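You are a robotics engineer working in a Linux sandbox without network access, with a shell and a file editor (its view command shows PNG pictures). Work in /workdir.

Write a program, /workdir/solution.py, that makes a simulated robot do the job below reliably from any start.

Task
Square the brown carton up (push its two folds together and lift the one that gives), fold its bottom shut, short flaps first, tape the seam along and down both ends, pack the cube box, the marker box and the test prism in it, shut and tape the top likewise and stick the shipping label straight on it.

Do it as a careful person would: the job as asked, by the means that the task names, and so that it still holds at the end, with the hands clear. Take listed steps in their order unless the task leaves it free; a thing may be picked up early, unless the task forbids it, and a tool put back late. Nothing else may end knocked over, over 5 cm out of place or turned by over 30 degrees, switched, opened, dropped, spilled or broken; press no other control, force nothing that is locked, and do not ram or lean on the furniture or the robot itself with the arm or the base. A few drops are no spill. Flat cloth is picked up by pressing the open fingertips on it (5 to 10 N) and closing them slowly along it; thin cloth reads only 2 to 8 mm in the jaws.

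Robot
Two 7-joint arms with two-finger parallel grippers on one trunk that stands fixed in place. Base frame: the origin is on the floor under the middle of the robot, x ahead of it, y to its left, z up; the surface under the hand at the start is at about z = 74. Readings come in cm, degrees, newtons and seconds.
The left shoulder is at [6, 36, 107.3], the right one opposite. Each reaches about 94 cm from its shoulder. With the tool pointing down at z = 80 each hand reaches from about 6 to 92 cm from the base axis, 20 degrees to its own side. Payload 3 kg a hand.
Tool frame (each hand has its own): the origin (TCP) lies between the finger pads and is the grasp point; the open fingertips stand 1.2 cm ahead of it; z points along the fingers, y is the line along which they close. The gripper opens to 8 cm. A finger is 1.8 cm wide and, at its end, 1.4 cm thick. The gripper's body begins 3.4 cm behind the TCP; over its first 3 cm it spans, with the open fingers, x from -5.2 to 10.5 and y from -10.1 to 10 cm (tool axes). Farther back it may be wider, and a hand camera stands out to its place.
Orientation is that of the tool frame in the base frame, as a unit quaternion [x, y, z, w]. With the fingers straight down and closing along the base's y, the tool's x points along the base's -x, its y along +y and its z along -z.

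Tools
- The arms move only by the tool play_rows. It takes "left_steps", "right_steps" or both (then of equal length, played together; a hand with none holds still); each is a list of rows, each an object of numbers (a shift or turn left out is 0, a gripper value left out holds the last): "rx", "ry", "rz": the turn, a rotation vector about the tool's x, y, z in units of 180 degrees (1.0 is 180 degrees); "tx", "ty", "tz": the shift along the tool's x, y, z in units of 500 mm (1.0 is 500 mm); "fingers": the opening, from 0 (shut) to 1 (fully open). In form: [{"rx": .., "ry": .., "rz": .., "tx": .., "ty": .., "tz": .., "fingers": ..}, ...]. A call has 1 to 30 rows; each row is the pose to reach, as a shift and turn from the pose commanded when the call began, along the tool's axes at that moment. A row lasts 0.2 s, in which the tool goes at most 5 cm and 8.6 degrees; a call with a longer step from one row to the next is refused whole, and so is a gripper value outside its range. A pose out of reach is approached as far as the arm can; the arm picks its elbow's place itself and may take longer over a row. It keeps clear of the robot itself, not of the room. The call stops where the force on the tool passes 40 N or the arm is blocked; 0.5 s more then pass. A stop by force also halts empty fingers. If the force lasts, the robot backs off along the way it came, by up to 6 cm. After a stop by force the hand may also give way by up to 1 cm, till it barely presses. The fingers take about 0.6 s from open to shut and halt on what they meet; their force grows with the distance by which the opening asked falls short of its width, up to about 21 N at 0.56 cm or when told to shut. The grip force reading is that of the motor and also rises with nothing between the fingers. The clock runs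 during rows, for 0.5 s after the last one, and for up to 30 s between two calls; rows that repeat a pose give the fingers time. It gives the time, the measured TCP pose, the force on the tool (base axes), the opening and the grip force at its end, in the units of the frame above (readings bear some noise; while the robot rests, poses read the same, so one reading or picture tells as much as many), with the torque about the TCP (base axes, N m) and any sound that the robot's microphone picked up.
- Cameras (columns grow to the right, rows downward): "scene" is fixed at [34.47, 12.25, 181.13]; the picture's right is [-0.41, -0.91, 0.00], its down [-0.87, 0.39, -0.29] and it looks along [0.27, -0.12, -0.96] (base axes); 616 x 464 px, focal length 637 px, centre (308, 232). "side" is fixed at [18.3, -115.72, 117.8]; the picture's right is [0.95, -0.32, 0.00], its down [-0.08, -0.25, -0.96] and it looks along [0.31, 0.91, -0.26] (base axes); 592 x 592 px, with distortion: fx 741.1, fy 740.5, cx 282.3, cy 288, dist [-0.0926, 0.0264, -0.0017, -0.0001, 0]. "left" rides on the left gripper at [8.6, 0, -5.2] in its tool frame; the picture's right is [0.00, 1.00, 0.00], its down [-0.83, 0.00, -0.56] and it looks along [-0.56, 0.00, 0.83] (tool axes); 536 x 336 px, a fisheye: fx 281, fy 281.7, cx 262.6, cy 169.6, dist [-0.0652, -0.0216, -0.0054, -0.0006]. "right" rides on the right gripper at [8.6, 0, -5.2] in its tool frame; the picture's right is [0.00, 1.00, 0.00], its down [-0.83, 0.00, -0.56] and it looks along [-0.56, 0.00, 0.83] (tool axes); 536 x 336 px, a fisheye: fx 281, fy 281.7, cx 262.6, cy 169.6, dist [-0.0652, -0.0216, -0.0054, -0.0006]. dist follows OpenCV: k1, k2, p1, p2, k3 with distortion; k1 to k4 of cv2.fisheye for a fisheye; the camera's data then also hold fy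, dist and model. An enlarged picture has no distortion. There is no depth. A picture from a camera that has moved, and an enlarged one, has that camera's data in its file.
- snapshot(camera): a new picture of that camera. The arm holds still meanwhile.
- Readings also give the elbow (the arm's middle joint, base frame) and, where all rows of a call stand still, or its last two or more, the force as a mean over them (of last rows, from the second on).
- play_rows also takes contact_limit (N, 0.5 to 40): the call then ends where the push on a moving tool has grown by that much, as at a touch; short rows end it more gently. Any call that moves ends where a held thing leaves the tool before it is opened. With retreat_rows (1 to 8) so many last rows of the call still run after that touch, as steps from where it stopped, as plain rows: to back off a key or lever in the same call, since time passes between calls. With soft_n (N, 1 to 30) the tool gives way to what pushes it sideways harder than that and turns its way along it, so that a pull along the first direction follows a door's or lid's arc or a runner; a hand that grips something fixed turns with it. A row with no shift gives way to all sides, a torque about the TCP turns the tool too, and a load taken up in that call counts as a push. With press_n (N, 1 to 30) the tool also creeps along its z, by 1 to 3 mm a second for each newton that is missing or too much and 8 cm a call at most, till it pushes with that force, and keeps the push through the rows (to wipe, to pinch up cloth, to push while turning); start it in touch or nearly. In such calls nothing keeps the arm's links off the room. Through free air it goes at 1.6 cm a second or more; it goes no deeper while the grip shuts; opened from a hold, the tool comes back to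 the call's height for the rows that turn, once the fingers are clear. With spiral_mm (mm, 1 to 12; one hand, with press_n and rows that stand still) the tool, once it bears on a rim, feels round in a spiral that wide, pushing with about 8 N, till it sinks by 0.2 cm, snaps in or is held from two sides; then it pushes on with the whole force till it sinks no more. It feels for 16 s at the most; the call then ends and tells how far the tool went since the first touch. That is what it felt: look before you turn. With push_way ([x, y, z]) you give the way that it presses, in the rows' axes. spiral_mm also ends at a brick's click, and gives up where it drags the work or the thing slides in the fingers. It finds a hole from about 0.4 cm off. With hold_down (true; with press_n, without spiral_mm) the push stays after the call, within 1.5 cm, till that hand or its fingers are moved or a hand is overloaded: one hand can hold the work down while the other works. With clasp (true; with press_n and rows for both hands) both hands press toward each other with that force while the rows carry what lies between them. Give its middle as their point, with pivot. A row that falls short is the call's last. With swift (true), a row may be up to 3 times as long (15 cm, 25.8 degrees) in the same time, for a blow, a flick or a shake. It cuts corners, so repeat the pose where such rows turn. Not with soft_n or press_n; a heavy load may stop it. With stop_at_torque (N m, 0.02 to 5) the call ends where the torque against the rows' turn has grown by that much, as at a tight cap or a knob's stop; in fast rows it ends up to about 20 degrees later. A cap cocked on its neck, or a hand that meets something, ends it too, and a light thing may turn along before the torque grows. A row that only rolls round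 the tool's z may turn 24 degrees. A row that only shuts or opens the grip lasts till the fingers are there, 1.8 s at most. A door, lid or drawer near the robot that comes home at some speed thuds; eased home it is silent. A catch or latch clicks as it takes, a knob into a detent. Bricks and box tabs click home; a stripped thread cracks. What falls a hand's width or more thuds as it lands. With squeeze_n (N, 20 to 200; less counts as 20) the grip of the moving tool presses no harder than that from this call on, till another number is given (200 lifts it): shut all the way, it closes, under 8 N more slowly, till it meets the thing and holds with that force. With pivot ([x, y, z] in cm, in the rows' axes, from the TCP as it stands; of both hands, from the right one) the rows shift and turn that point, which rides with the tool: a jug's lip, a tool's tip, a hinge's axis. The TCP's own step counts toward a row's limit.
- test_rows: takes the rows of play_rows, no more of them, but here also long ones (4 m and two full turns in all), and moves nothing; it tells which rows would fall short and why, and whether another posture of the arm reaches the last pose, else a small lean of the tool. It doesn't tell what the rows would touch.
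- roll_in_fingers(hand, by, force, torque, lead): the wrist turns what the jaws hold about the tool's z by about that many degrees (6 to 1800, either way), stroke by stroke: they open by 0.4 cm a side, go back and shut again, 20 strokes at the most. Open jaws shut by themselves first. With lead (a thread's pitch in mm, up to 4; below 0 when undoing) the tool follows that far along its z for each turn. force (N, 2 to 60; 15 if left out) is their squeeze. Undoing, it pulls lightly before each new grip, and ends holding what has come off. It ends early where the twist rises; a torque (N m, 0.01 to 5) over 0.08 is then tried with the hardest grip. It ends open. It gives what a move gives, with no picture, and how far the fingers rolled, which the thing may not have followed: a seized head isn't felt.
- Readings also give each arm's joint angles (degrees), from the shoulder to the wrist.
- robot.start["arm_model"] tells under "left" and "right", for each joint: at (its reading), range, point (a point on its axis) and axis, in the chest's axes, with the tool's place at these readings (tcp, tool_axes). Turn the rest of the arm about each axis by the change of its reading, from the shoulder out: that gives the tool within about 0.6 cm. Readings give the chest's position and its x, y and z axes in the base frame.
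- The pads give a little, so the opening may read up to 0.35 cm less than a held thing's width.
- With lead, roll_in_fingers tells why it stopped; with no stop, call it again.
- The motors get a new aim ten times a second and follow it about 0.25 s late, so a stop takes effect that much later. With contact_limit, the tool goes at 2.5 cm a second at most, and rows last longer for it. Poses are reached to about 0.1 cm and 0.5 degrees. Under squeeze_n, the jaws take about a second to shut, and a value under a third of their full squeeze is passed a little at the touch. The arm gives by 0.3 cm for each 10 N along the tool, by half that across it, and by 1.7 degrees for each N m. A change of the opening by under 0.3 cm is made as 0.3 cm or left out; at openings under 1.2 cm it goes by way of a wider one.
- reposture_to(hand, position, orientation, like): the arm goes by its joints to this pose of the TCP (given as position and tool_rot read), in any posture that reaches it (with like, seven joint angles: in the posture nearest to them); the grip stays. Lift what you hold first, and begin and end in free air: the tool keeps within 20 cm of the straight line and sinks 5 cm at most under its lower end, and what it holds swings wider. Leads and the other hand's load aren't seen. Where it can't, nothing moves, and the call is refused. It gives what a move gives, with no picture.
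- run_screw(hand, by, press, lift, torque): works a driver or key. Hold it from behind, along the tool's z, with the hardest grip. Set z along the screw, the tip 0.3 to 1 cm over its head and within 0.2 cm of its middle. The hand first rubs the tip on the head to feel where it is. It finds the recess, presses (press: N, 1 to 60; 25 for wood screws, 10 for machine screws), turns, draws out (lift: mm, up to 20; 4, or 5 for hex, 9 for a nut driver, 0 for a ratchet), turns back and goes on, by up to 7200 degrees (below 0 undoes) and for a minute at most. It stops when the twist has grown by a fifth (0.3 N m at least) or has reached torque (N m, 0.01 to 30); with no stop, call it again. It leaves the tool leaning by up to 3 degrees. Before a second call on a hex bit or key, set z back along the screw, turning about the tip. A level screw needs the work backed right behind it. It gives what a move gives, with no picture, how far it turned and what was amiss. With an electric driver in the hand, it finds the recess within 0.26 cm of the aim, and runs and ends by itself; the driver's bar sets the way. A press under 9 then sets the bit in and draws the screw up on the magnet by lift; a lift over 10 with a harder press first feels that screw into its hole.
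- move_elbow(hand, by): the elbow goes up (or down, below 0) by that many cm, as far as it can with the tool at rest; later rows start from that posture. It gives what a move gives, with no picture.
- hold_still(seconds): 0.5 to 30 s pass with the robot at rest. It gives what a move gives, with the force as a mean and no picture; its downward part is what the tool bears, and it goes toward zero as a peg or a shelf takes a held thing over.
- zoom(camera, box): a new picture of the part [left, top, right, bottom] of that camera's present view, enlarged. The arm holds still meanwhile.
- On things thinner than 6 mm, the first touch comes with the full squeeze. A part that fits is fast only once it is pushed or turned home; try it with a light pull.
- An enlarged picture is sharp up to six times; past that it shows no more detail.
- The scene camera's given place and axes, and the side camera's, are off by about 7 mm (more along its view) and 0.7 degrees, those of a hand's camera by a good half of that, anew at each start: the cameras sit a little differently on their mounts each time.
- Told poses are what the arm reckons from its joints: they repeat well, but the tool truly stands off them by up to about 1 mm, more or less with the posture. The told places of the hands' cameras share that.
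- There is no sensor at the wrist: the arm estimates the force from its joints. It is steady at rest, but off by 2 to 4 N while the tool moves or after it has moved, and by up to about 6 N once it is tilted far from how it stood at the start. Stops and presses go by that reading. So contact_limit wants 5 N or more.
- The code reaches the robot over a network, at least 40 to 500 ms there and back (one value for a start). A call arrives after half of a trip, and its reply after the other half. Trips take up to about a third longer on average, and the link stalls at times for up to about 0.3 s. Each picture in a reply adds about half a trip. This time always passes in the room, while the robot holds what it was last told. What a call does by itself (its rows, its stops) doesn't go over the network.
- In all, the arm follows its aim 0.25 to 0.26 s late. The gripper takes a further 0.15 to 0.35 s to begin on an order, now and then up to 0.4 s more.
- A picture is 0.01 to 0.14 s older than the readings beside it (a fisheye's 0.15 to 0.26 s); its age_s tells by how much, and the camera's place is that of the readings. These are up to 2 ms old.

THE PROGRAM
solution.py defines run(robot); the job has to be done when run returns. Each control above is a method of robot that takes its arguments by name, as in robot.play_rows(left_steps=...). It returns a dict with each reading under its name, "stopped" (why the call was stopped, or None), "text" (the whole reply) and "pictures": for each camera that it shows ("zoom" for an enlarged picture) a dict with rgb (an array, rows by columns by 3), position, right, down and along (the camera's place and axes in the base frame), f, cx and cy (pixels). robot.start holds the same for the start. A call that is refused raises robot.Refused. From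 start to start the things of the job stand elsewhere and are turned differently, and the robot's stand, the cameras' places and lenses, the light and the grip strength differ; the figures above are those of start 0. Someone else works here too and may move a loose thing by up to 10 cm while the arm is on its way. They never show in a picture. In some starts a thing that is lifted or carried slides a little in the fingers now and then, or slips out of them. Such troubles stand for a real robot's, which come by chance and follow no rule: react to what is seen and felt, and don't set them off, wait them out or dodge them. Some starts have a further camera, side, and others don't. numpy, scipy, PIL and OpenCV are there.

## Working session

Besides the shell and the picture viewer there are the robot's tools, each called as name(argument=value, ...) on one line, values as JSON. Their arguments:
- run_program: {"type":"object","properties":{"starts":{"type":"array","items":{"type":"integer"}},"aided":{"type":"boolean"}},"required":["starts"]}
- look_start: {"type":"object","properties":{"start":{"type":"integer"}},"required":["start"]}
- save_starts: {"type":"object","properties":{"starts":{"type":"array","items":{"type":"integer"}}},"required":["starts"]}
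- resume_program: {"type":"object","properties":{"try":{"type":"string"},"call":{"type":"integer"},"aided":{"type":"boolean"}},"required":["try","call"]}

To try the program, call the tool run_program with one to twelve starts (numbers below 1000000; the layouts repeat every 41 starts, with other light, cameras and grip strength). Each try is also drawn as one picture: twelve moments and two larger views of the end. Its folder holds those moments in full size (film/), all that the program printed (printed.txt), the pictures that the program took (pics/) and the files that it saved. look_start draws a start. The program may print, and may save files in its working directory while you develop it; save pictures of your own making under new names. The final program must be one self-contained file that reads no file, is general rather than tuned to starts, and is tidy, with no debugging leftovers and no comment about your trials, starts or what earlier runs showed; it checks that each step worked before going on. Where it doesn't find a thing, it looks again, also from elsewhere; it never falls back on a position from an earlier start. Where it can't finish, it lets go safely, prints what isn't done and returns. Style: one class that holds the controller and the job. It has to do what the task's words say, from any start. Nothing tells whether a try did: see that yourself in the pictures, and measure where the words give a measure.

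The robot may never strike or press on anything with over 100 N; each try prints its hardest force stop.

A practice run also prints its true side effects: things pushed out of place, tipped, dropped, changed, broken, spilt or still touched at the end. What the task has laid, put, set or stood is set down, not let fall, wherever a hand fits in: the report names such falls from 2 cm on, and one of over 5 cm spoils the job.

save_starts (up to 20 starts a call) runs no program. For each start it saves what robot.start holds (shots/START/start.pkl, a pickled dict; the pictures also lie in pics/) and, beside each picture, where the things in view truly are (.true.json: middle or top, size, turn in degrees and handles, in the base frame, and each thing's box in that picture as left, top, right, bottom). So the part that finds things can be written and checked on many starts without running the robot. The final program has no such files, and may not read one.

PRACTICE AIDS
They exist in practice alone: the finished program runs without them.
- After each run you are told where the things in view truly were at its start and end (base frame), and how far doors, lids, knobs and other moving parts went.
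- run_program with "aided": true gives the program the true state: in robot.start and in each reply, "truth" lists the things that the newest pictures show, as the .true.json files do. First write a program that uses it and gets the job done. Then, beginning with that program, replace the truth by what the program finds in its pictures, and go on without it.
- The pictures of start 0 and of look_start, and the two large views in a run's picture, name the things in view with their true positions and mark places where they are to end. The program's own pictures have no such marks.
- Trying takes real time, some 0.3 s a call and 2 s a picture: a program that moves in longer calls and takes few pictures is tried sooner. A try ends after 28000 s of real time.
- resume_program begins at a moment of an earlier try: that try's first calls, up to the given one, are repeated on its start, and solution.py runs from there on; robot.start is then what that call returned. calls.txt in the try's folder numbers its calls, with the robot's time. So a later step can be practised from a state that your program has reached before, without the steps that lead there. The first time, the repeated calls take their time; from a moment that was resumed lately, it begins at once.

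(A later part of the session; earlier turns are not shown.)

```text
truly, at the start (base frame, cm): brown carton middle [57.6, -7.8, 74.2], turned -90.0 degrees; cube box middle [60.1, 32.1, 75.5], turned -172.0 degrees; brown carton inside top [53.1, -7.8, 82.3], turned -90.0 degrees; marker box middle [44.2, 17.4, 75.7], turned -167.0 degrees; test prism middle [47.6, 34.9, 75.8], turned 137.0 degrees; shipping label middle [68.0, 20.0, 81.5], turned -90.0 degrees; brown carton back wall middle [57.5, -23.8, 75.1], turned to 178.0 degrees (shut 90.0, open 0.0); brown carton back top flap middle [66.6, -23.9, 75.1], turned to 0.0 degrees (shut 90.0, open 0.0); brown carton right top flap middle [66.2, -26.9, 74.5], turned to -0.0 degrees (shut 90.0, open 0.0); brown carton right wall middle [57.4, -26.8, 74.5], turned to 2.0 degrees (shut 90.0, open 0.0); brown carton front top flap middle [66.7, -7.9, 74.2], turned to 0.0 degrees (shut 90.0, open 0.0); brown carton back bottom flap middle [48.3, -23.7, 75.1], turned to 0.0 degrees (shut 90.0, open 0.0); brown carton left top flap middle [66.4, -4.9, 74.8], turned to 0.0 degrees (shut 90.0, open 0.0); brown carton left wall middle [57.6, -4.8, 74.8], turned to 2.0 degrees (shut 90.0, open 0.0); brown carton right bottom flap middle [48.7, -26.7, 74.5], turned to -0.0 degrees (shut 90.0, open 0.0); brown carton front bottom flap middle [48.5, -7.7, 74.2], turned to 0.0 degrees (shut 90.0, open 0.0)
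truly, at the end (base frame, cm): brown carton middle [58.9, -14.1, 79.2], turned -72.0 degrees; cube box middle [49.3, -9.5, 76.2], turned 13.0 degrees; brown carton inside top [51.2, -16.7, 74.8], turned -72.0 degrees; marker box middle [50.8, -17.1, 76.1], turned -170.0 degrees; test prism middle [50.7, -16.5, 79.6], turned 99.0 degrees; shipping label middle [55.0, -15.2, 84.5], turned -161.0 degrees; brown carton back top flap middle [47.4, -18.5, 84.3], turned to 89.9 degrees (shut 90.0, open 0.0); brown carton right top flap middle [53.4, -23.7, 83.9], turned to 90.2 degrees (shut 90.0, open 0.0); brown carton left top flap middle [49.1, -10.1, 83.9], turned to 89.9 degrees (shut 90.0, open 0.0); brown carton back wall middle [43.6, -19.7, 79.3], turned to 91.9 degrees (shut 90.0, open 0.0); brown carton right wall middle [54.7, -27.6, 79.2], turned to 88.1 degrees (shut 90.0, open 0.0); brown carton left wall middle [47.7, -6.3, 79.2], turned to 88.1 degrees (shut 90.0, open 0.0); brown carton front top flap middle [55.1, -15.4, 84.3], turned to 90.2 degrees (shut 90.0, open 0.0); red tape gun middle [55.0, -48.2, 76.9], turned 6.0 degrees; brown carton right bottom flap middle [53.4, -23.7, 74.6], turned to 89.7 degrees (shut 90.0, open 0.0)
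truly, parts that move: brown carton back wall turns from 90 (shut) to 0 (open) degrees: 178 at the start, 45 to 178 on the way, 91.9 at the end; brown carton back top flap turns from 90 (shut) to 0 (open) degrees: 0 at the start, -89.7 to 90.3 on the way, 89.9 at the end; brown carton right top flap turns from 90 (shut) to 0 (open) degrees: -0 at the start, -4.5 to 150.2 on the way, 90.2 at the end; brown carton right wall turns from 90 (shut) to 0 (open) degrees: 2 at the start, 2 to 135 on the way, 88.1 at the end; brown carton front top flap turns from 90 (shut) to 0 (open) degrees: 0 at the start, -91.6 to 90.3 on the way, 90.2 at the end; brown carton back bottom flap turns from 90 (shut) to 0 (open) degrees: 0 at the start, -93.5 to 90.3 on the way, 89.9 at the end; brown carton left top flap turns from 90 (shut) to 0 (open) degrees: 0 at the start, 0 to 139.6 on the way, 89.9 at the end; brown carton left wall turns from 90 (shut) to 0 (open) degrees: 2 at the start, 2 to 135 on the way, 88.1 at the end
The carton is packed, taped and labelled.

start 139: the program ran to its end; ended at 1450 s after 577 calls; force stops 0; side effects: none; picture: runs/094_start139/film.png
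truly, at the start (base frame, cm): brown carton middle [62.8, -3.2, 74.2], turned -100.0 degrees; cube box middle [57.3, 21.1, 75.5], turned -118.0 degrees; brown carton inside top [58.4, -2.4, 82.3], turned -100.0 degrees; marker box middle [61.1, 40.5, 75.7], turned 80.0 degrees; test prism middle [47.8, 35.0, 75.8], turned 128.0 degrees; shipping label middle [71.7, 22.3, 81.5], turned -104.0 degrees; brown carton back wall middle [60.1, -19.0, 75.1], turned to 178.0 degrees (shut 90.0, open 0.0); brown carton right wall middle [59.6, -21.9, 74.5], turned to 2.0 degrees (shut 90.0, open 0.0); brown carton back top flap middle [69.1, -20.5, 75.1], turned to 0.0 degrees (shut 90.0, open 0.0); brown carton back bottom flap middle [51.1, -17.4, 75.1], turned to 0.0 degrees (shut 90.0, open 0.0); brown carton right top flap middle [68.2, -23.4, 74.5], turned to -0.0 degrees (shut 90.0, open 0.0); brown carton right bottom flap middle [51.0, -20.4, 74.5], turned to -0.0 degrees (shut 90.0, open 0.0); brown carton left wall middle [63.3, -0.2, 74.8], turned to 2.0 degrees (shut 90.0, open 0.0); brown carton front top flap middle [71.8, -4.7, 74.2], turned to 0.0 degrees (shut 90.0, open 0.0); brown carton front bottom flap middle [53.8, -1.6, 74.2], turned to 0.0 degrees (shut 90.0, open 0.0); brown carton left top flap middle [72.0, -1.7, 74.8], turned to 0.0 degrees (shut 90.0, open 0.0)
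truly, at the end (base frame, cm): brown carton middle [59.2, -13.5, 79.2], turned -74.0 degrees; cube box middle [48.7, -8.2, 76.2], turned 18.0 degrees; brown carton inside top [51.3, -15.8, 74.8], turned -74.0 degrees; marker box middle [50.5, -16.6, 76.4], turned 6.0 degrees; test prism middle [50.2, -17.4, 79.9], turned 96.0 degrees; shipping label middle [55.1, -15.1, 84.5], turned -164.0 degrees; brown carton right top flap middle [53.3, -22.9, 83.9], turned to 89.9 degrees (shut 90.0, open 0.0); brown carton back top flap middle [47.5, -17.5, 84.3], turned to 89.9 degrees (shut 90.0, open 0.0); brown carton left top flap middle [49.5, -9.2, 83.9], turned to 89.9 degrees (shut 90.0, open 0.0); brown carton right wall middle [54.6, -26.8, 79.2], turned to 88.2 degrees (shut 90.0, open 0.0); brown carton left wall middle [48.2, -5.3, 79.2], turned to 88.2 degrees (shut 90.0, open 0.0); brown carton back wall middle [43.6, -18.6, 79.2], turned to 91.8 degrees (shut 90.0, open 0.0); brown carton front top flap middle [55.3, -14.7, 84.3], turned to 90.2 degrees (shut 90.0, open 0.0); brown carton right bottom flap middle [53.3, -22.9, 74.5], turned to 89.7 degrees (shut 90.0, open 0.0)
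truly, parts that move: brown carton back wall turns from 90 (shut) to 0 (open) degrees: 178 at the start, 45 to 178 on the way, 91.8 at the end; brown carton right wall turns from 90 (shut) to 0 (open) degrees: 2 at the start, 2 to 135 on the way, 88.2 at the end; brown carton back top flap turns from 90 (shut) to 0 (open) degrees: 0 at the start, -89 to 90.3 on the way, 89.9 at the end; brown carton back bottom flap turns from 90 (shut) to 0 (open) degrees: 0 at the start, -94.3 to 90.3 on the way, 90 at the end; brown carton right top flap turns from 90 (shut) to 0 (open) degrees: -0 at the start, -3.1 to 149.5 on the way, 89.9 at the end; brown carton right bottom flap turns from 90 (shut) to 0 (open) degrees: -0 at the start, -0 to 151.6 on the way, 89.7 at the end; brown carton left wall turns from 90 (shut) to 0 (open) degrees: 2 at the start, 2 to 135 on the way, 88.2 at the end; brown carton front top flap turns from 90 (shut) to 0 (open) degrees: 0 at the start, -92.3 to 90.3 on the way, 90.2 at the end
The carton is packed, taped and labelled.

start 142: the program ran to its end; ended at 1299 s after 511 calls; force stops 0; side effects: none; picture: runs/094_start142/film.png
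truly, at the start (base frame, cm): brown carton middle [62.6, 2.4, 74.2], turned -91.0 degrees; cube box middle [47.7, 25.2, 75.5], turned -9.0 degrees; brown carton inside top [58.1, 2.5, 82.3], turned -91.0 degrees; marker box middle [64.5, 21.3, 75.7], turned 140.0 degrees; test prism middle [59.7, 37.1, 75.8], turned -178.0 degrees; shipping label middle [69.2, 40.1, 81.5], turned -88.0 degrees; brown carton back wall middle [62.2, -13.5, 75.1], turned to 178.0 degrees (shut 90.0, open 0.0); brown carton back top flap middle [71.3, -13.8, 75.1], turned to 0.0 degrees (shut 90.0, open 0.0); brown carton left wall middle [62.6, 5.4, 74.8], turned to 2.0 degrees (shut 90.0, open 0.0); brown carton front top flap middle [71.7, 2.2, 74.2], turned to 0.0 degrees (shut 90.0, open 0.0); brown carton left top flap middle [71.4, 5.2, 74.8], turned to 0.0 degrees (shut 90.0, open 0.0); leaflet middle [88.7, 4.7, 87.3], turned -97.0 degrees; brown carton right wall middle [62.1, -16.6, 74.5], turned to 2.0 degrees (shut 90.0, open 0.0); brown carton back bottom flap middle [53.0, -13.3, 75.1], turned to 0.0 degrees (shut 90.0, open 0.0); brown carton left bottom flap middle [53.9, 5.7, 74.8], turned to 0.0 degrees (shut 90.0, open 0.0); brown carton front bottom flap middle [53.4, 2.7, 74.2], turned to 0.0 degrees (shut 90.0, open 0.0)
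truly, at the end (base frame, cm): brown carton middle [59.0, -10.5, 79.3], turned -69.0 degrees; cube box middle [48.5, -6.0, 76.2], turned 23.0 degrees; brown carton inside top [51.4, -13.4, 74.8], turned -69.0 degrees; marker box middle [50.6, -14.3, 76.2], turned -170.0 degrees; test prism middle [50.5, -14.8, 79.8], turned -80.0 degrees; shipping label middle [54.9, -11.6, 84.5], turned -159.0 degrees; brown carton left top flap middle [49.0, -7.0, 83.9], turned to 89.9 degrees (shut 90.0, open 0.0); brown carton right top flap middle [54.0, -20.3, 83.9], turned to 89.9 degrees (shut 90.0, open 0.0); brown carton back top flap middle [47.7, -15.4, 84.3], turned to 89.9 degrees (shut 90.0, open 0.0); brown carton left wall middle [47.4, -3.3, 79.2], turned to 88.1 degrees (shut 90.0, open 0.0); brown carton front top flap middle [55.2, -11.9, 84.3], turned to 90.2 degrees (shut 90.0, open 0.0); brown carton back wall middle [44.0, -16.9, 79.2], turned to 91.9 degrees (shut 90.0, open 0.0); brown carton right wall middle [55.6, -24.1, 79.2], turned to 88.1 degrees (shut 90.0, open 0.0); brown carton left bottom flap middle [49.0, -7.0, 74.6], turned to 89.7 degrees (shut 90.0, open 0.0)
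truly, parts that move: brown carton back wall turns from 90 (shut) to 0 (open) degrees: 178 at the start, 45 to 178 on the way, 91.9 at the end; brown carton back top flap turns from 90 (shut) to 0 (open) degrees: 0 at the start, -88.8 to 90.3 on the way, 89.9 at the end; brown carton left wall turns from 90 (shut) to 0 (open) degrees: 2 at the start, 2 to 135 on the way, 88.1 at the end; brown carton front top flap turns from 90 (shut) to 0 (open) degrees: 0 at the start, -92.5 to 90.3 on the way, 90.2 at the end; brown carton left top flap turns from 90 (shut) to 0 (open) degrees: 0 at the start, 0 to 139.4 on the way, 89.9 at the end; brown carton right wall turns from 90 (shut) to 0 (open) degrees: 2 at the start, 2 to 135 on the way, 88.1 at the end; brown carton back bottom flap turns from 90 (shut) to 0 (open) degrees: 0 at the start, -93.4 to 90.3 on the way, 89.9 at the end; brown carton left bottom flap turns from 90 (shut) to 0 (open) degrees: 0 at the start, 0 to 150.2 on the way, 89.7 at the end
The carton is packed, taped and labelled.

start 143: the program ran to its end; ended at 1434 s after 517 calls; force stops 0; side effects: none; picture: runs/094_start143/film.png
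truly, at the start (base frame, cm): brown carton middle [57.5, -2.0, 74.2], turned -90.0 degrees; cube box middle [44.6, 19.2, 75.5], turned -30.0 degrees; brown carton inside top [53.0, -2.0, 82.3], turned -90.0 degrees; marker box middle [59.1, 21.9, 75.7], turned -94.0 degrees; test prism middle [58.5, 38.2, 75.8], turned -10.0 degrees; shipping label middle [73.0, 25.0, 81.5], turned -90.0 degrees; brown carton back wall middle [57.5, -18.0, 75.1], turned to 178.0 degrees (shut 90.0, open 0.0); brown carton back top flap middle [66.6, -18.0, 75.1], turned to 0.0 degrees (shut 90.0, open 0.0); brown carton right wall middle [57.5, -21.0, 74.5], turned to 2.0 degrees (shut 90.0, open 0.0); brown carton right top flap middle [66.3, -21.0, 74.5], turned to -0.0 degrees (shut 90.0, open 0.0); brown carton back bottom flap middle [48.4, -18.0, 75.1], turned to 0.0 degrees (shut 90.0, open 0.0); brown carton right bottom flap middle [48.8, -21.0, 74.5], turned to -0.0 degrees (shut 90.0, open 0.0); brown carton front top flap middle [66.6, -2.0, 74.2], turned to 0.0 degrees (shut 90.0, open 0.0); brown carton left wall middle [57.5, 1.0, 74.8], turned to 2.0 degrees (shut 90.0, open 0.0); brown carton left top flap middle [66.2, 1.0, 74.8], turned to 0.0 degrees (shut 90.0, open 0.0); brown carton front bottom flap middle [48.4, -2.0, 74.2], turned to 0.0 degrees (shut 90.0, open 0.0)
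truly, at the end (base frame, cm): brown carton middle [58.7, -13.5, 79.3], turned -73.0 degrees; cube box middle [48.3, -8.5, 76.2], turned 18.0 degrees; brown carton inside top [50.9, -15.9, 74.8], turned -73.0 degrees; marker box middle [50.2, -16.3, 76.1], turned 8.0 degrees; test prism middle [50.0, -15.6, 79.6], turned -83.0 degrees; shipping label middle [54.8, -14.7, 84.5], turned -164.0 degrees; brown carton right top flap middle [52.9, -23.0, 83.9], turned to 90.2 degrees (shut 90.0, open 0.0); brown carton back top flap middle [47.1, -17.5, 84.3], turned to 89.9 degrees (shut 90.0, open 0.0); brown carton left top flap middle [49.0, -9.3, 83.9], turned to 89.9 degrees (shut 90.0, open 0.0); brown carton right wall middle [54.2, -26.8, 79.2], turned to 88.1 degrees (shut 90.0, open 0.0); brown carton left wall middle [47.7, -5.4, 79.2], turned to 88.1 degrees (shut 90.0, open 0.0); brown carton back wall middle [43.2, -18.7, 79.2], turned to 91.9 degrees (shut 90.0, open 0.0); brown carton front top flap middle [54.8, -14.7, 84.3], turned to 90.2 degrees (shut 90.0, open 0.0); brown carton right bottom flap middle [52.9, -23.0, 74.6], turned to 89.7 degrees (shut 90.0, open 0.0); red tape gun middle [59.5, -43.3, 76.9], turned 6.0 degrees
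truly, parts that move: brown carton back wall turns from 90 (shut) to 0 (open) degrees: 178 at the start, 45 to 178 on the way, 91.9 at the end; brown carton back top flap turns from 90 (shut) to 0 (open) degrees: 0 at the start, -88.9 to 90.3 on the way, 89.9 at the end; brown carton right wall turns from 90 (shut) to 0 (open) degrees: 2 at the start, 2 to 135 on the way, 88.1 at the end; brown carton right top flap turns from 90 (shut) to 0 (open) degrees: -0 at the start, -3.1 to 150.2 on the way, 90.2 at the end; brown carton back bottom flap turns from 90 (shut) to 0 (open) degrees: 0 at the start, -93.8 to 90.3 on the way, 89.9 at the end; brown carton right bottom flap turns from 90 (shut) to 0 (open) degrees: -0 at the start, -0 to 151.7 on the way, 89.7 at the end; brown carton front top flap turns from 90 (shut) to 0 (open) degrees: 0 at the start, -92.2 to 90.3 on the way, 90.2 at the end; brown carton left wall turns from 90 (shut) to 0 (open) degrees: 2 at the start, 2 to 135 on the way, 88.1 at the end
The carton is packed, taped and labelled.

start 169: the program ran to its end; ended at 1539 s after 588 calls; force stops 1, the hardest at 42 N; side effects: none; picture: runs/094_start169/film.png
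truly, at the start (base frame, cm): brown carton middle [57.9, -16.7, 74.2], turned -106.0 degrees; cube box middle [51.6, 9.0, 75.5], turned 46.0 degrees; brown carton inside top [53.6, -15.4, 82.3], turned -106.0 degrees; marker box middle [62.2, 37.2, 75.7], turned -66.0 degrees; test prism middle [52.4, 21.8, 75.8], turned 83.0 degrees; shipping label middle [65.4, 10.0, 81.5], turned -70.0 degrees; brown carton back top flap middle [62.2, -34.5, 75.1], turned to 0.0 degrees (shut 90.0, open 0.0); brown carton front top flap middle [66.7, -19.2, 74.2], turned to 0.0 degrees (shut 90.0, open 0.0); brown carton left top flap middle [67.1, -16.2, 74.8], turned to 0.0 degrees (shut 90.0, open 0.0); brown carton back wall middle [53.5, -32.0, 75.1], turned to 178.0 degrees (shut 90.0, open 0.0); brown carton left wall middle [58.7, -13.8, 74.8], turned to 2.0 degrees (shut 90.0, open 0.0); brown carton right top flap middle [61.0, -37.3, 74.5], turned to -0.0 degrees (shut 90.0, open 0.0); label feeder middle [67.8, 10.9, 77.7], turned -70.0 degrees; brown carton right wall middle [52.6, -34.9, 74.5], turned to 2.0 degrees (shut 90.0, open 0.0); brown carton back bottom flap middle [44.7, -29.5, 75.1], turned to 0.0 degrees (shut 90.0, open 0.0); brown carton left bottom flap middle [50.3, -11.3, 74.8], turned to 0.0 degrees (shut 90.0, open 0.0)
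truly, at the end (base frame, cm): brown carton middle [58.6, -13.2, 79.2], turned -73.0 degrees; cube box middle [49.1, -8.4, 76.2], turned 10.0 degrees; brown carton inside top [50.8, -15.6, 74.8], turned -73.0 degrees; marker box middle [50.4, -15.9, 76.2], turned 8.0 degrees; test prism middle [50.5, -15.3, 79.7], turned 100.0 degrees; shipping label middle [54.8, -14.6, 84.5], turned -163.0 degrees; brown carton right top flap middle [52.9, -22.7, 83.9], turned to 90.3 degrees (shut 90.0, open 0.0); brown carton back top flap middle [47.0, -17.3, 84.3], turned to 89.9 degrees (shut 90.0, open 0.0); brown carton left top flap middle [48.9, -9.0, 83.9], turned to 89.9 degrees (shut 90.0, open 0.0); brown carton left wall middle [47.5, -5.2, 79.2], turned to 88.2 degrees (shut 90.0, open 0.0); brown carton right wall middle [54.2, -26.5, 79.2], turned to 88.2 degrees (shut 90.0, open 0.0); brown carton back wall middle [43.1, -18.5, 79.3], turned to 91.8 degrees (shut 90.0, open 0.0); brown carton front top flap middle [54.7, -14.4, 84.3], turned to 90.2 degrees (shut 90.0, open 0.0); brown carton right bottom flap middle [52.9, -22.7, 74.6], turned to 89.7 degrees (shut 90.0, open 0.0)
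truly, parts that move: brown carton back top flap turns from 90 (shut) to 0 (open) degrees: 0 at the start, -89 to 90.3 on the way, 89.9 at the end; brown carton front top flap turns from 90 (shut) to 0 (open) degrees: 0 at the start, -91.7 to 90.3 on the way, 90.2 at the end; brown carton left top flap turns from 90 (shut) to 0 (open) degrees: 0 at the start, 0 to 139.6 on the way, 89.9 at the end; brown carton back wall turns from 90 (shut) to 0 (open) degrees: 178 at the start, 45 to 178 on the way, 91.8 at the end; brown carton left wall turns from 90 (shut) to 0 (open) degrees: 2 at the start, 2 to 135 on the way, 88.2 at the end; brown carton right top flap turns from 90 (shut) to 0 (open) degrees: -0 at the start, -4.6 to 150.8 on the way, 90.3 at the end; brown carton right wall turns from 90 (shut) to 0 (open) degrees: 2 at the start, 2 to 135 on the way, 88.2 at the end; brown carton back bottom flap turns from 90 (shut) to 0 (open) degrees: 0 at the start, -93.8 to 90.4 on the way, 89.9 at the end
The carton is packed, taped and labelled.

start 181: the program ran to its end; ended at 1502 s after 606 calls; force stops 0; side effects: none; picture: runs/094_start181/film.png
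truly, at the start (base frame, cm): brown carton middle [72.9, -4.3, 74.2], turned -95.0 degrees; cube box middle [56.9, 8.7, 75.5], turned -112.0 degrees; brown carton inside top [68.4, -3.9, 82.3], turned -95.0 degrees; marker box middle [68.4, 21.8, 75.7], turned 173.0 degrees; test prism middle [61.1, 40.1, 75.8], turned 64.0 degrees; shipping label middle [87.7, 26.6, 81.5], turned -94.0 degrees; brown carton back bottom flap middle [62.4, -19.5, 75.1], turned to 0.0 degrees (shut 90.0, open 0.0); brown carton front bottom flap middle [63.8, -3.5, 74.2], turned to 0.0 degrees (shut 90.0, open 0.0); brown carton left bottom flap middle [64.4, -0.6, 74.8], turned to 0.0 degrees (shut 90.0, open 0.0); brown carton right bottom flap middle [62.5, -22.5, 74.5], turned to -0.0 degrees (shut 90.0, open 0.0); brown carton back wall middle [71.5, -20.2, 75.1], turned to 178.0 degrees (shut 90.0, open 0.0); brown carton left wall middle [73.1, -1.3, 74.8], turned to 2.0 degrees (shut 90.0, open 0.0); brown carton right wall middle [71.3, -23.3, 74.5], turned to 2.0 degrees (shut 90.0, open 0.0); brown carton back top flap middle [80.6, -21.0, 75.1], turned to 0.0 degrees (shut 90.0, open 0.0); brown carton left top flap middle [81.8, -2.0, 74.8], turned to 0.0 degrees (shut 90.0, open 0.0); brown carton front top flap middle [82.0, -5.1, 74.2], turned to 0.0 degrees (shut 90.0, open 0.0)
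truly, at the end (base frame, cm): brown carton middle [64.7, -13.1, 79.3], turned -74.0 degrees; cube box middle [54.6, -7.8, 76.2], turned -165.0 degrees; brown carton inside top [56.9, -15.3, 74.8], turned -74.0 degrees; marker box middle [56.1, -15.9, 76.4], turned -175.0 degrees; test prism middle [55.9, -16.2, 79.9], turned 96.0 degrees; shipping label middle [60.5, -14.5, 84.5], turned -164.0 degrees; brown carton right top flap middle [58.7, -22.4, 83.9], turned to 89.9 degrees (shut 90.0, open 0.0); brown carton back top flap middle [53.0, -16.9, 84.3], turned to 89.9 degrees (shut 90.0, open 0.0); brown carton left top flap middle [55.1, -8.7, 83.9], turned to 89.9 degrees (shut 90.0, open 0.0); brown carton left wall middle [53.8, -4.8, 79.2], turned to 88.3 degrees (shut 90.0, open 0.0); brown carton right wall middle [60.0, -26.3, 79.2], turned to 88.3 degrees (shut 90.0, open 0.0); brown carton back wall middle [49.1, -18.0, 79.2], turned to 91.7 degrees (shut 90.0, open 0.0); brown carton front top flap middle [60.8, -14.2, 84.3], turned to 90.2 degrees (shut 90.0, open 0.0); brown carton right bottom flap middle [58.8, -22.4, 74.6], turned to 89.7 degrees (shut 90.0, open 0.0)
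truly, parts that move: brown carton back bottom flap turns from 90 (shut) to 0 (open) degrees: 0 at the start, -94 to 90.3 on the way, 89.9 at the end; brown carton front bottom flap turns from 90 (shut) to 0 (open) degrees: 0 at the start, -90.5 to 90.3 on the way, 89.9 at the end; brown carton left bottom flap turns from 90 (shut) to 0 (open) degrees: 0 at the start, 0 to 149.6 on the way, 89.7 at the end; brown carton right bottom flap turns from 90 (shut) to 0 (open) degrees: -0 at the start, -0.1 to 150.3 on the way, 89.7 at the end; brown carton back wall turns from 90 (shut) to 0 (open) degrees: 178 at the start, 45 to 178 on the way, 91.7 at the end; brown carton left wall turns from 90 (shut) to 0 (open) degrees: 2 at the start, 2 to 135 on the way, 88.3 at the end; brown carton right wall turns from 90 (shut) to 0 (open) degrees: 2 at the start, 2 to 135 on the way, 88.3 at the end; brown carton back top flap turns from 90 (shut) to 0 (open) degrees: 0 at the start, -89.1 to 90.3 on the way, 89.9 at the end
The carton is packed, taped and labelled.

start 156: the program ran to its end; ended at 1298 s after 510 calls; force stops 0; side effects: none; picture: runs/094_start156/film.png
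truly, at the start (base frame, cm): brown carton middle [56.7, -7.6, 74.2], turned -109.0 degrees; cube box middle [48.7, 35.6, 75.5], turned -100.0 degrees; brown carton inside top [52.5, -6.2, 82.3], turned -109.0 degrees; marker box middle [54.5, 11.2, 75.7], turned -28.0 degrees; test prism middle [59.9, 36.9, 75.8], turned 84.0 degrees; shipping label middle [65.5, 20.1, 81.5], turned -91.0 degrees; brown carton back top flap middle [60.2, -25.7, 75.1], turned to 0.0 degrees (shut 90.0, open 0.0); brown carton back wall middle [51.6, -22.7, 75.1], turned to 178.0 degrees (shut 90.0, open 0.0); brown carton right top flap middle [58.9, -28.4, 74.5], turned to -0.0 degrees (shut 90.0, open 0.0); brown carton right wall middle [50.6, -25.6, 74.5], turned to 2.0 degrees (shut 90.0, open 0.0); brown carton front top flap middle [65.3, -10.5, 74.2], turned to 0.0 degrees (shut 90.0, open 0.0); brown carton back bottom flap middle [42.9, -19.8, 75.1], turned to 0.0 degrees (shut 90.0, open 0.0); label feeder middle [68.1, 20.1, 77.7], turned -91.0 degrees; brown carton left top flap middle [65.9, -7.5, 74.8], turned to 0.0 degrees (shut 90.0, open 0.0); brown carton right bottom flap middle [42.3, -22.8, 74.5], turned to -0.0 degrees (shut 90.0, open 0.0); brown carton left wall middle [57.6, -4.7, 74.8], turned to 2.0 degrees (shut 90.0, open 0.0)
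truly, at the end (base frame, cm): brown carton middle [58.3, -13.4, 79.3], turned -73.0 degrees; cube box middle [47.9, -8.3, 76.2], turned -165.0 degrees; brown carton inside top [50.5, -15.7, 74.8], turned -73.0 degrees; marker box middle [50.0, -16.0, 76.2], turned -172.0 degrees; test prism middle [50.0, -15.1, 79.7], turned -82.0 degrees; shipping label middle [54.4, -14.7, 84.5], turned -164.0 degrees; brown carton right top flap middle [52.5, -22.8, 83.9], turned to 89.9 degrees (shut 90.0, open 0.0); brown carton back top flap middle [46.7, -17.4, 84.3], turned to 89.9 degrees (shut 90.0, open 0.0); brown carton left top flap middle [48.6, -9.1, 83.9], turned to 89.9 degrees (shut 90.0, open 0.0); brown carton left wall middle [47.4, -5.2, 79.2], turned to 88.1 degrees (shut 90.0, open 0.0); brown carton right wall middle [53.7, -26.7, 79.2], turned to 88.1 degrees (shut 90.0, open 0.0); brown carton back wall middle [42.8, -18.5, 79.2], turned to 91.9 degrees (shut 90.0, open 0.0); brown carton front top flap middle [54.4, -14.5, 84.3], turned to 90.2 degrees (shut 90.0, open 0.0); brown carton right bottom flap middle [52.5, -22.8, 74.6], turned to 89.7 degrees (shut 90.0, open 0.0)
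truly, parts that move: brown carton back top flap turns from 90 (shut) to 0 (open) degrees: 0 at the start, -89.6 to 90.3 on the way, 89.9 at the end; brown carton back wall turns from 90 (shut) to 0 (open) degrees: 178 at the start, 45 to 178 on the way, 91.9 at the end; brown carton right top flap turns from 90 (shut) to 0 (open) degrees: -0 at the start, -3.6 to 148.6 on the way, 89.9 at the end; brown carton right wall turns from 90 (shut) to 0 (open) degrees: 2 at the start, 2 to 135 on the way, 88.1 at the end; brown carton front top flap turns from 90 (shut) to 0 (open) degrees: 0 at the start, -92 to 90.3 on the way, 90.2 at the end; brown carton back bottom flap turns from 90 (shut) to 0 (open) degrees: 0 at the start, -93.7 to 90.3 on the way, 89.9 at the end; brown carton left top flap turns from 90 (shut) to 0 (open) degrees: 0 at the start, 0 to 139.6 on the way, 89.9 at the end; brown carton right bottom flap turns from 90 (shut) to 0 (open) degrees: -0 at the start, -0 to 150.4 on the way, 89.7 at the end
The carton is packed, taped and labelled.

start 158: the program ran to its end; ended at 1259 s after 516 calls; force stops 0; side effects: none; picture: runs/094_start158/film.png
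truly, at the start (base frame, cm): brown carton middle [64.0, 2.5, 74.2], turned -94.0 degrees; cube box middle [83.7, 14.6, 75.5], turned -19.0 degrees; brown carton inside top [59.5, 2.8, 82.3], turned -94.0 degrees; marker box middle [52.1, 42.8, 75.7], turned -92.0 degrees; test prism middle [68.0, 36.4, 75.8], turned -136.0 degrees; shipping label middle [82.9, 30.9, 81.5], turned -83.0 degrees; brown carton back wall middle [62.9, -13.5, 75.1], turned to 178.0 degrees (shut 90.0, open 0.0); brown carton back bottom flap middle [53.8, -12.8, 75.1], turned to 0.0 degrees (shut 90.0, open 0.0); brown carton right wall middle [62.7, -16.5, 74.5], turned to 2.0 degrees (shut 90.0, open 0.0); brown carton right bottom flap middle [54.0, -15.9, 74.5], turned to -0.0 degrees (shut 90.0, open 0.0); brown carton back top flap middle [72.0, -14.1, 75.1], turned to 0.0 degrees (shut 90.0, open 0.0); brown carton right top flap middle [71.4, -17.1, 74.5], turned to -0.0 degrees (shut 90.0, open 0.0); brown carton front bottom flap middle [54.9, 3.1, 74.2], turned to 0.0 degrees (shut 90.0, open 0.0); brown carton left wall middle [64.2, 5.5, 74.8], turned to 2.0 degrees (shut 90.0, open 0.0); brown carton left bottom flap middle [55.4, 6.1, 74.8], turned to 0.0 degrees (shut 90.0, open 0.0); brown carton front top flap middle [73.1, 1.9, 74.2], turned to 0.0 degrees (shut 90.0, open 0.0)
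truly, at the end (base frame, cm): brown carton middle [63.0, -11.5, 79.3], turned -73.0 degrees; cube box middle [52.8, -6.5, 76.2], turned -166.0 degrees; brown carton inside top [55.1, -13.9, 74.8], turned -73.0 degrees; marker box middle [54.4, -14.3, 76.2], turned -173.0 degrees; test prism middle [54.5, -14.2, 79.8], turned -82.0 degrees; shipping label middle [59.1, -12.8, 84.5], turned -164.0 degrees; brown carton right top flap middle [57.1, -20.9, 83.9], turned to 89.9 degrees (shut 90.0, open 0.0); brown carton back top flap middle [51.3, -15.5, 84.3], turned to 89.9 degrees (shut 90.0, open 0.0); brown carton left top flap middle [53.2, -7.2, 83.9], turned to 89.9 degrees (shut 90.0, open 0.0); brown carton left wall middle [51.9, -3.4, 79.2], turned to 88.3 degrees (shut 90.0, open 0.0); brown carton right wall middle [58.4, -24.8, 79.2], turned to 88.3 degrees (shut 90.0, open 0.0); brown carton back wall middle [47.4, -16.7, 79.2], turned to 91.7 degrees (shut 90.0, open 0.0); brown carton front top flap middle [59.1, -12.7, 84.3], turned to 90.2 degrees (shut 90.0, open 0.0); brown carton right bottom flap middle [57.1, -20.9, 74.6], turned to 89.7 degrees (shut 90.0, open 0.0)
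truly, parts that move: brown carton back wall turns from 90 (shut) to 0 (open) degrees: 178 at the start, 45 to 178 on the way, 91.7 at the end; brown carton back bottom flap turns from 90 (shut) to 0 (open) degrees: 0 at the start, -92.8 to 90.3 on the way, 89.9 at the end; brown carton right wall turns from 90 (shut) to 0 (open) degrees: 2 at the start, 2 to 135 on the way, 88.3 at the end; brown carton right bottom flap turns from 90 (shut) to 0 (open) degrees: -0 at the start, -0 to 150.3 on the way, 89.7 at the end; brown carton back top flap turns from 90 (shut) to 0 (open) degrees: 0 at the start, -88.2 to 90.3 on the way, 89.9 at the end; brown carton right top flap turns from 90 (shut) to 0 (open) degrees: -0 at the start, -3.3 to 148.6 on the way, 89.9 at the end; brown carton front bottom flap turns from 90 (shut) to 0 (open) degrees: 0 at the start, -90 to 90.3 on the way, 89.9 at the end; brown carton left wall turns from 90 (shut) to 0 (open) degrees: 2 at the start, 2 to 135 on the way, 88.3 at the end
The carton is packed, taped and labelled.

start 161: the program ran to its end; ended at 1319 s after 509 calls; force stops 0; side effects: none; picture: runs/094_start161/film.png
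truly, at the start (base frame, cm): brown carton middle [60.5, 2.0, 74.2], turned -83.0 degrees; cube box middle [67.8, 37.7, 75.5], turned 97.0 degrees; brown carton inside top [56.1, 1.4, 82.3], turned -83.0 degrees; marker box middle [67.5, 21.8, 75.7], turned 40.0 degrees; test prism middle [53.2, 21.3, 75.8], turned 78.0 degrees; shipping label middle [80.3, 25.4, 81.5], turned -114.0 degrees; brown carton front bottom flap middle [51.4, 0.9, 74.2], turned to 0.0 degrees (shut 90.0, open 0.0); brown carton left bottom flap middle [51.5, 3.9, 74.8], turned to 0.0 degrees (shut 90.0, open 0.0); brown carton back bottom flap middle [53.4, -15.0, 75.1], turned to 0.0 degrees (shut 90.0, open 0.0); brown carton right bottom flap middle [54.1, -18.0, 74.5], turned to -0.0 degrees (shut 90.0, open 0.0); brown carton left wall middle [60.1, 5.0, 74.8], turned to 2.0 degrees (shut 90.0, open 0.0); brown carton back wall middle [62.5, -13.9, 75.1], turned to 178.0 degrees (shut 90.0, open 0.0); brown carton right wall middle [62.8, -16.9, 74.5], turned to 2.0 degrees (shut 90.0, open 0.0); brown carton left top flap middle [68.8, 6.0, 74.8], turned to 0.0 degrees (shut 90.0, open 0.0); brown carton front top flap middle [69.6, 3.1, 74.2], turned to 0.0 degrees (shut 90.0, open 0.0); brown carton back top flap middle [71.5, -12.8, 75.1], turned to 0.0 degrees (shut 90.0, open 0.0)
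truly, at the end (base frame, cm): brown carton middle [61.9, -11.0, 79.3], turned -72.0 degrees; cube box middle [51.7, -5.9, 76.2], turned -161.0 degrees; brown carton inside top [54.2, -13.5, 74.8], turned -72.0 degrees; marker box middle [53.6, -13.9, 76.2], turned -172.0 degrees; test prism middle [53.4, -13.9, 79.7], turned 98.0 degrees; shipping label middle [57.8, -12.0, 84.5], turned -163.0 degrees; brown carton right top flap middle [56.3, -20.5, 83.9], turned to 89.9 degrees (shut 90.0, open 0.0); brown carton back top flap middle [50.4, -15.2, 84.3], turned to 89.9 degrees (shut 90.0, open 0.0); brown carton left top flap middle [52.1, -6.9, 83.9], turned to 89.9 degrees (shut 90.0, open 0.0); brown carton left wall middle [50.8, -3.1, 79.2], turned to 88.2 degrees (shut 90.0, open 0.0); brown carton right wall middle [57.6, -24.4, 79.2], turned to 88.2 degrees (shut 90.0, open 0.0); brown carton back wall middle [46.5, -16.4, 79.2], turned to 91.8 degrees (shut 90.0, open 0.0); brown carton front top flap middle [58.1, -12.2, 84.3], turned to 90.2 degrees (shut 90.0, open 0.0); brown carton right bottom flap middle [56.3, -20.5, 74.6], turned to 89.7 degrees (shut 90.0, open 0.0)
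truly, parts that move: brown carton front bottom flap turns from 90 (shut) to 0 (open) degrees: 0 at the start, -90.3 to 90.3 on the way, 90 at the end; brown carton left bottom flap turns from 90 (shut) to 0 (open) degrees: 0 at the start, 0 to 149.4 on the way, 89.7 at the end; brown carton back bottom flap turns from 90 (shut) to 0 (open) degrees: 0 at the start, -95.3 to 90.3 on the way, 89.9 at the end; brown carton right bottom flap turns from 90 (shut) to 0 (open) degrees: -0 at the start, -0.1 to 150.1 on the way, 89.7 at the end; brown carton left wall turns from 90 (shut) to 0 (open) degrees: 2 at the start, 2 to 135 on the way, 88.2 at the end; brown carton back wall turns from 90 (shut) to 0 (open) degrees: 178 at the start, 45 to 178 on the way, 91.8 at the end; brown carton right wall turns from 90 (shut) to 0 (open) degrees: 2 at the start, 2 to 135 on the way, 88.2 at the end; brown carton left top flap turns from 90 (shut) to 0 (open) degrees: 0 at the start, 0 to 139.5 on the way, 89.9 at the end
The carton is packed, taped and labelled.
```

```bash
cd /workdir && cat endpics.py && OMP_NUM_THREADS=1 python endpics.py 094 && ls runs/094_start127/film
```

```text
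import glob,cv2,numpy as np,sys
ims=[]
for d in sorted(glob.glob(f'runs/{sys.argv[1]}_start*')):
    z=sorted(glob.glob(f'{d}/pics/*zoom.png'))[-2:]
    im=np.hstack([cv2.resize(cv2.imread(f),(320,200)) for f in z]); cv2.putText(im,d.split('start')[1],(5,20),0,.7,(0,255,255),2); ims.append(im)
if len(ims)%2: ims.append(ims[0]*0)
cv2.imwrite('v/a.png',np.vstack([np.hstack(ims[i:i+2]) for i in range(0,len(ims),2)]))
00_0s.png
01_39s.png
02_73s.png
03_143s.png
04_211s.png
05_310s.png
06_443s.png
07_612s.png
08_839s.png
09_991s.png
10_1160s.png
11_1330s.png
```

View /workdir/v/a.png

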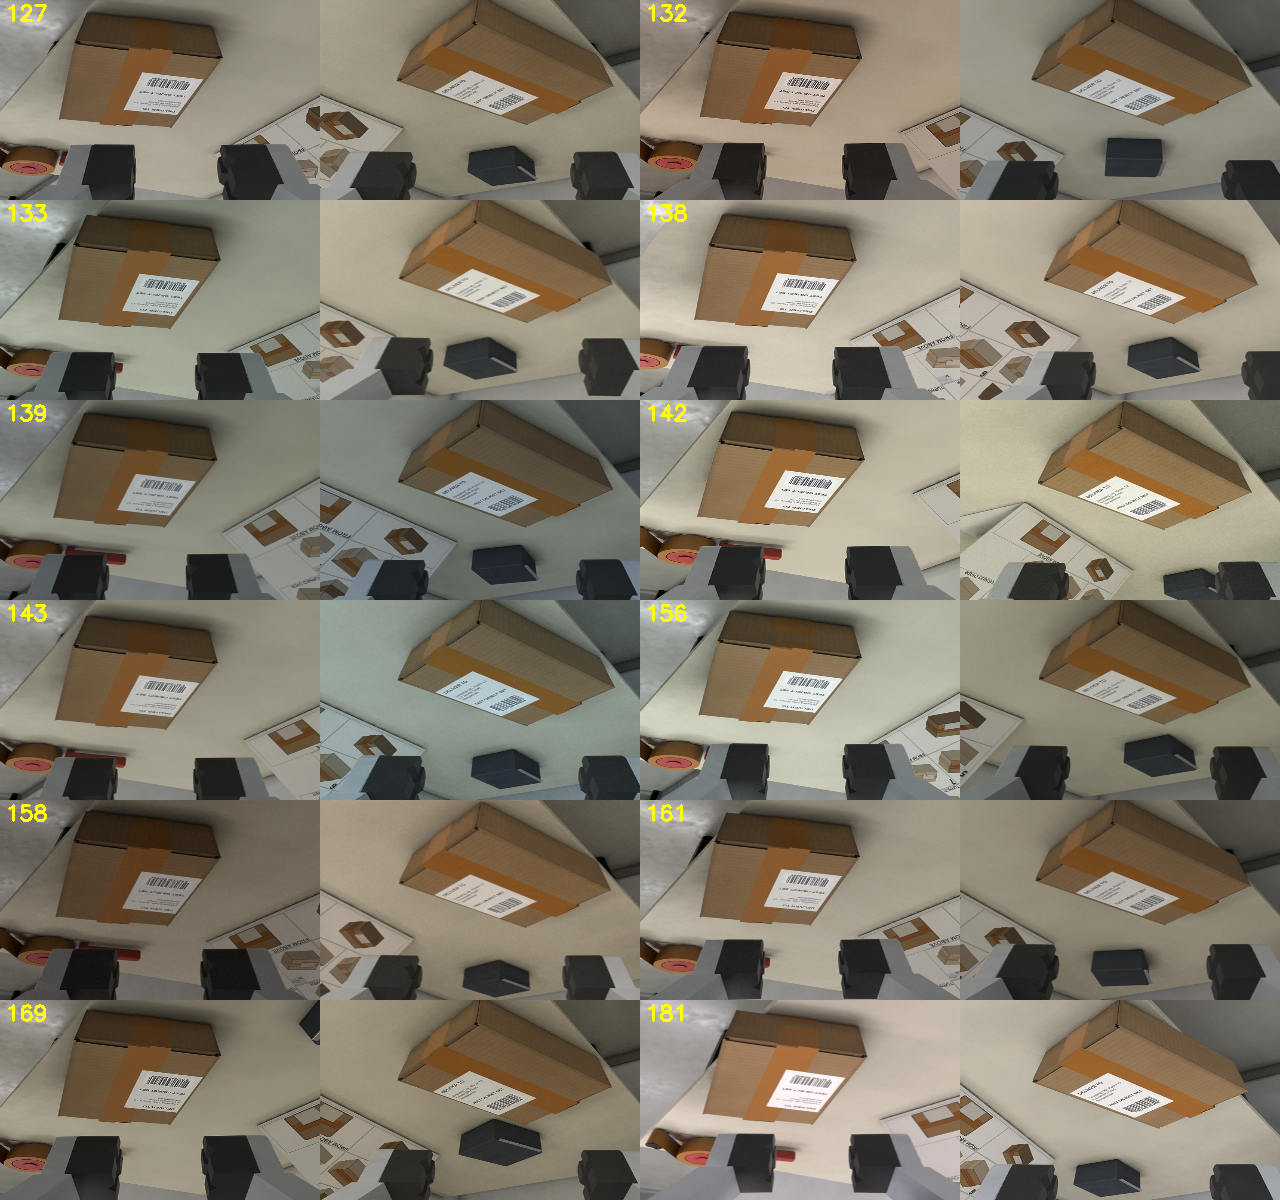

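```bash
cd /workdir && sed -n 1,400p src/g_tape.py | sed -n 255,378p; ls runs/094_start169/pics | tr '\n' ' '; grep -v "play_rows$\|reposture_to$\|zoom$\|snapshot$\|hold_still$" runs/094_start169/calls.txt | head
```

```text
            return {"left": [self.straddle(*point) for point in points]}

        def aside(height, out):
            u, v = self.carton.u, self.carton.v
            axes = turn(v, -45) @ frame(leaning(v, 36), x=v)
            corner = axes @ (0.9, 1.4 * np.sign(-axes[2, 1]), TIP)
            return self.hinge() - 8 * u + v * (7 + out) + Z * (CARD + height) - corner, axes, 0

        return {
            "close": hold((9.3, 10, 8), (9.3, 5, 8), (9.3, 2, 7.5), (9.3, 0.3, 5)),
            "hold": hold((9.3, -0.8, 5)),
            "come": gun((-wall - 3, -5.8, -30), (-wall - 1.2, -5.8, -47)),
            "first end": gun((first, -5.8, -47), (first, -0.5, -47), (-wall + 0.7, r + 0.6, -47)),
            "over": gun((-wall + 1, r + 0.7, -3), (-10.4, r + 0.7, -3)),
            "touch": gun((-10.4, r - 1.2, -3)),
            "set in": gun((-10.4, top, -3), (-7.5, top, -3)),
            "first half": gun((-7.5, top, -3), (0.5, top, -3)),
            "change": {"left": [self.straddle(10.5, 3, 5), shifted(self.straddle(15, 5, 0), 10 * self.carton.v),
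                                aside(4, 4), aside(1, 0)]},
            "steady": {"left": [aside(-1.05, 0)]},
            "second half": gun((0.5, top, -3), (10, top, -3)),
            "round": gun((11, r - 0.3, 3),
                         *((edge + (r - 0.5) * sin(a), (r - 0.5) * cos(a), a * 76 / 90) for a in (30, 60, 90))),
            "second end": gun((second, -0.5, 76), (second, -5.3, 76)),
            "cut": gun((wall - 0.6, -5, 60), (wall - 0.6, -4.5, 42), (wall - 0.3, -4.5, 34)),
            "leave": gun((wall + 3, -4, 34), (wall + 6, 5, 20)),
            "let go": {"left": [aside(4, 3), aside(12, 6)]},
            "back": gun((0, 5, 0), (-22, 5, 0)),
        }

    def roll_on(self, name, sink, back):
        """Lay a stretch of tape; unless the tape is heard to run, go back by those moves and press harder."""
        for firm in (0, 0.5, 1):
            self.sounds.clear()
            self.move(step=0.55, swing=4, **self.taping_parts(sink, firm)[name])
            if "rip" in self.sounds:
                return
            self.move(step=1, swing=4,
                      right=[self.roller_at(along, height - sink, tilt) for along, height, tilt in back])
        raise Stopped(f"the tape does not take on the {name}")

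    def lay_tape(self):
        """One pass: up the first end, along the seam and down the other end, where the tape is cut."""
        parts, wall, clear = self.taping_parts(), LENGTH / 2 + CARD + ROLLER_RADIUS + 1, ROLLER_RADIUS + 0.5
        moves = list(parts.values())

        def play(*moves):
            for name, step in moves:
                self.move(step=step, swing=4, **parts[name])

        def press_lacking():
            return np.clip((8.5 - self.force("right")[2] + weight) * GIVE, -0.15, 0.3)

        self.swing_elbow("right", *moves[2:5])
        for pose in parts["come"]["right"]:
            self.move(step=2, swing=4, right=[pose])
            if self.gun_slide() > 1:
                self.lay_gun_down(over_carton=False)
                raise Stopped("the tape gun has slid in the hand")
        self.roll_on("first end", 0, [(-wall, clear, -47), (-wall, -5.8, -47)])
        play(("over", 0.6))
        self.swing_elbow("right", *moves[5:])
        weight = self.force("right")[2]
        self.try_move(step=0.12, rest=0, options={"contact_limit": 7}, **parts["touch"])
        sink = self.roller_at(-10.4, ROLLER_RADIUS - 0.2, -3)[0][2] - self.pose("right")[0][2]
        parts = self.taping_parts(sink)
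        play(("hold", 0.4), ("set in", 0.55))
        sink += press_lacking()
        self.roll_on("first half", sink, [(0.5, clear, -3), (-7.5, clear, -3)])
        sink += press_lacking()
        parts = self.taping_parts(sink)
        play(("change", 2), ("steady", 0.4))
        self.roll_on("second half", sink, [(10, clear, -3), (0.5, clear, -3)])
        play(("round", 0.6))
        self.roll_on("second end", sink, [(wall, -5.3, 76), (wall, 0, 76)])
        play(("cut", 0.5), ("leave", 1.5), ("let go", 3), ("back", 3))

    def turn_seam_to(self, yaw):
        for _ in range(3):
            if abs(yaw - self.carton.yaw) < 4:
                return
            self.attempt(self.swivel, yaw)
            self.look_at_upright(self.lower, self.carton.flaps)

    def face_gun_arm(self):
        """Turn the seam across the right arm's reach, which is the only way that the arm can follow it."""
        self.turn_seam_to(heading(self.carton.at - self.arm["right"].point[1]) - 96)

    def bare_stretches(self):
        """How many spots along the seam and down its ends look like the bare card beside them."""
        carton, top, bare = self.carton, self.hinge() + CARD * Z, 0
        for hand, end in zip(HANDS, (-1, 1)):
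            out = end * carton.u
            self.prepare(*({hand: [(top + 13 * side + 17 * Z, frame(leaning(side, 5), x=side))]}
                           for side in (turn(Z, by) @ out for by in (0, -15, 15))))
            self.grip(**{hand: 8})
            view = self.picture(hand)
            spots = [top + out * along for along in np.arange(0, 10.5, 2)]
            spots += [top + out * (LENGTH / 2 + CARD) - Z * down for down in (1.3, 3.3)]
            pixels = project(view, np.array([[spot + carton.v * v for v in (-0.8, 0, 0.8, -6, -5, 5, 6)]
                                             for spot in spots]))
            red, blue, light = (np.median(tone[:, 3:], axis=1) - np.median(tone[:, :3], axis=1)
                                for tone in (sample(tone, pixels) for tone in view.tones))
            bare += np.sum(np.hypot(red - blue, light) < 0.08)
        return bare

    def tape(self):
        """Tape the seam and look the tape over; a pass that leaves a gap is followed by another."""
        for _ in range(5):
            self.face_gun_arm()
            if min(self.carton.flaps[::2]) < 36:
                self.turn_seam_to(STATION_YAW)
                self.fold_long_flaps()
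                self.face_gun_arm()
            self.bring_gun_to(self.gun_place())
            laid = self.attempt(self.take_gun) and self.attempt(self.lay_tape)
            if not (self.held["right"] and self.attempt(self.lay_gun_down)):
                if self.held["right"]:
                    self.attempt(self.lay_gun_down)
                self.bring_gun_to(self.gun_place())
            if min(self.look_at_upright(self.lower, SHUT, FOLDED).flaps[::2]) > 80 and self.bare_stretches() <= laid:
                return
        raise RuntimeError("the tape does not cover the seam and its ends")

000_left.json 000_left.png 000_right.json 000_right.png 000_scene.json 000_scene.png 000_side.json 000_side.png 002_left.json 002_left.png 003_right.json 003_right.png 006_left.json 006_left.png 007_right.json 007_right.png 012_left.json 012_left.png 013_right.json 013_right.png 018_right.json 018_right.png 031_right.json 031_right.png 038_zoom.json 038_zoom.png 039_zoom.json 039_zoom.png 055_zoom.json 055_zoom.png 056_zoom.json 056_zoom.png 073_zoom.json 073_zoom.png 074_zoom.json 074_zoom.png 095_zoom.json 095_zoom.png 096_zoom.json 096_zoom.png 110_zoom.json 110_zoom.png 111_zoom.json 111_zoom.png 126_zoom.json 126_zoom.png 127_zoom.json 127_zoom.png 140_zoom.json 140_zoom.png 141_zoom.json 141_zoom.png 152_zoom.json 152_zoom.png 153_zoom.json 153_zoom.png 169_zoom.json 169_zoom.png 170_zoom.json 170_zoom.png 186_zoom.json 186_zoom.png 188_zoom.json 188_zoom.png 203_zoom.json 203_zoom.png 204_zoom.json 204_zoom.png 220_zoom.json 220_zoom.png 221_zoom.json 221_zoom.png 236_zoom.json 236_zoom.png 237_zoom.json 237_zoom.png 250_zoom.json 250_zoom.png 251_zoom.json 251_zoom.png 254_right.json 254_right.png 268_right.json 268_right.png 270_right.json 270_right.png 291_right.json 291_right.png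 303_zoom.json 303_zoom.png 304_zoom.json 304_zoom.png 307_left.json 307_left.png 310_right.json 310_right.png 327_zoom.json 327_zoom.png 328_zoom.json 328_zoom.png 342_zoom.json 342_zoom.png 343_zoom.json 343_zoom.png 355_zoom.json 355_zoom.png 356_zoom.json 356_zoom.png 361_left.json 361_left.png 371_left.json 371_left.png 375_left.json 375_left.png 383_zoom.json 383_zoom.png 398_zoom.json 398_zoom.png 399_zoom.json 399_zoom.png 402_left.json 402_left.png 406_left.json 406_left.png 414_zoom.json 414_zoom.png 425_zoom.json 425_zoom.png 426_zoom.json 426_zoom.png 429_left.json 429_left.png 434_left.json 434_left.png 443_zoom.json 443_zoom.png 454_zoom.json 454_zoom.png 455_zoom.json 455_zoom.png 458_left.json 458_left.png 475_zoom.json 475_zoom.png 476_zoom.json 476_zoom.png 490_zoom.json 490_zoom.png 491_zoom.json 491_zoom.png 506_zoom.json 506_zoom.png 507_zoom.json 507_zoom.png 521_zoom.json 521_zoom.png 522_zoom.json 522_zoom.png 534_zoom.json 534_zoom.png 535_zoom.json 535_zoom.png 538_right.json 538_right.png 552_right.json 552_right.png 554_right.json 554_right.png 576_right.json 576_right.png 586_zoom.json 586_zoom.png 587_zoom.json 587_zoom.png 590_left.json 590_left.png 593_right.json 593_right.png 596_left.json 596_left.png 624_zoom.json 624_zoom.png 625_zoom.json 625_zoom.png 628_zoom.json 628_zoom.png 629_zoom.json 629_zoom.png 632_right.json 632_right.png 646_right.json 646_right.png 247 674.7 s move_elbow
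493 1277.2 s move_elbow
500 1296.0 s move_elbow
```

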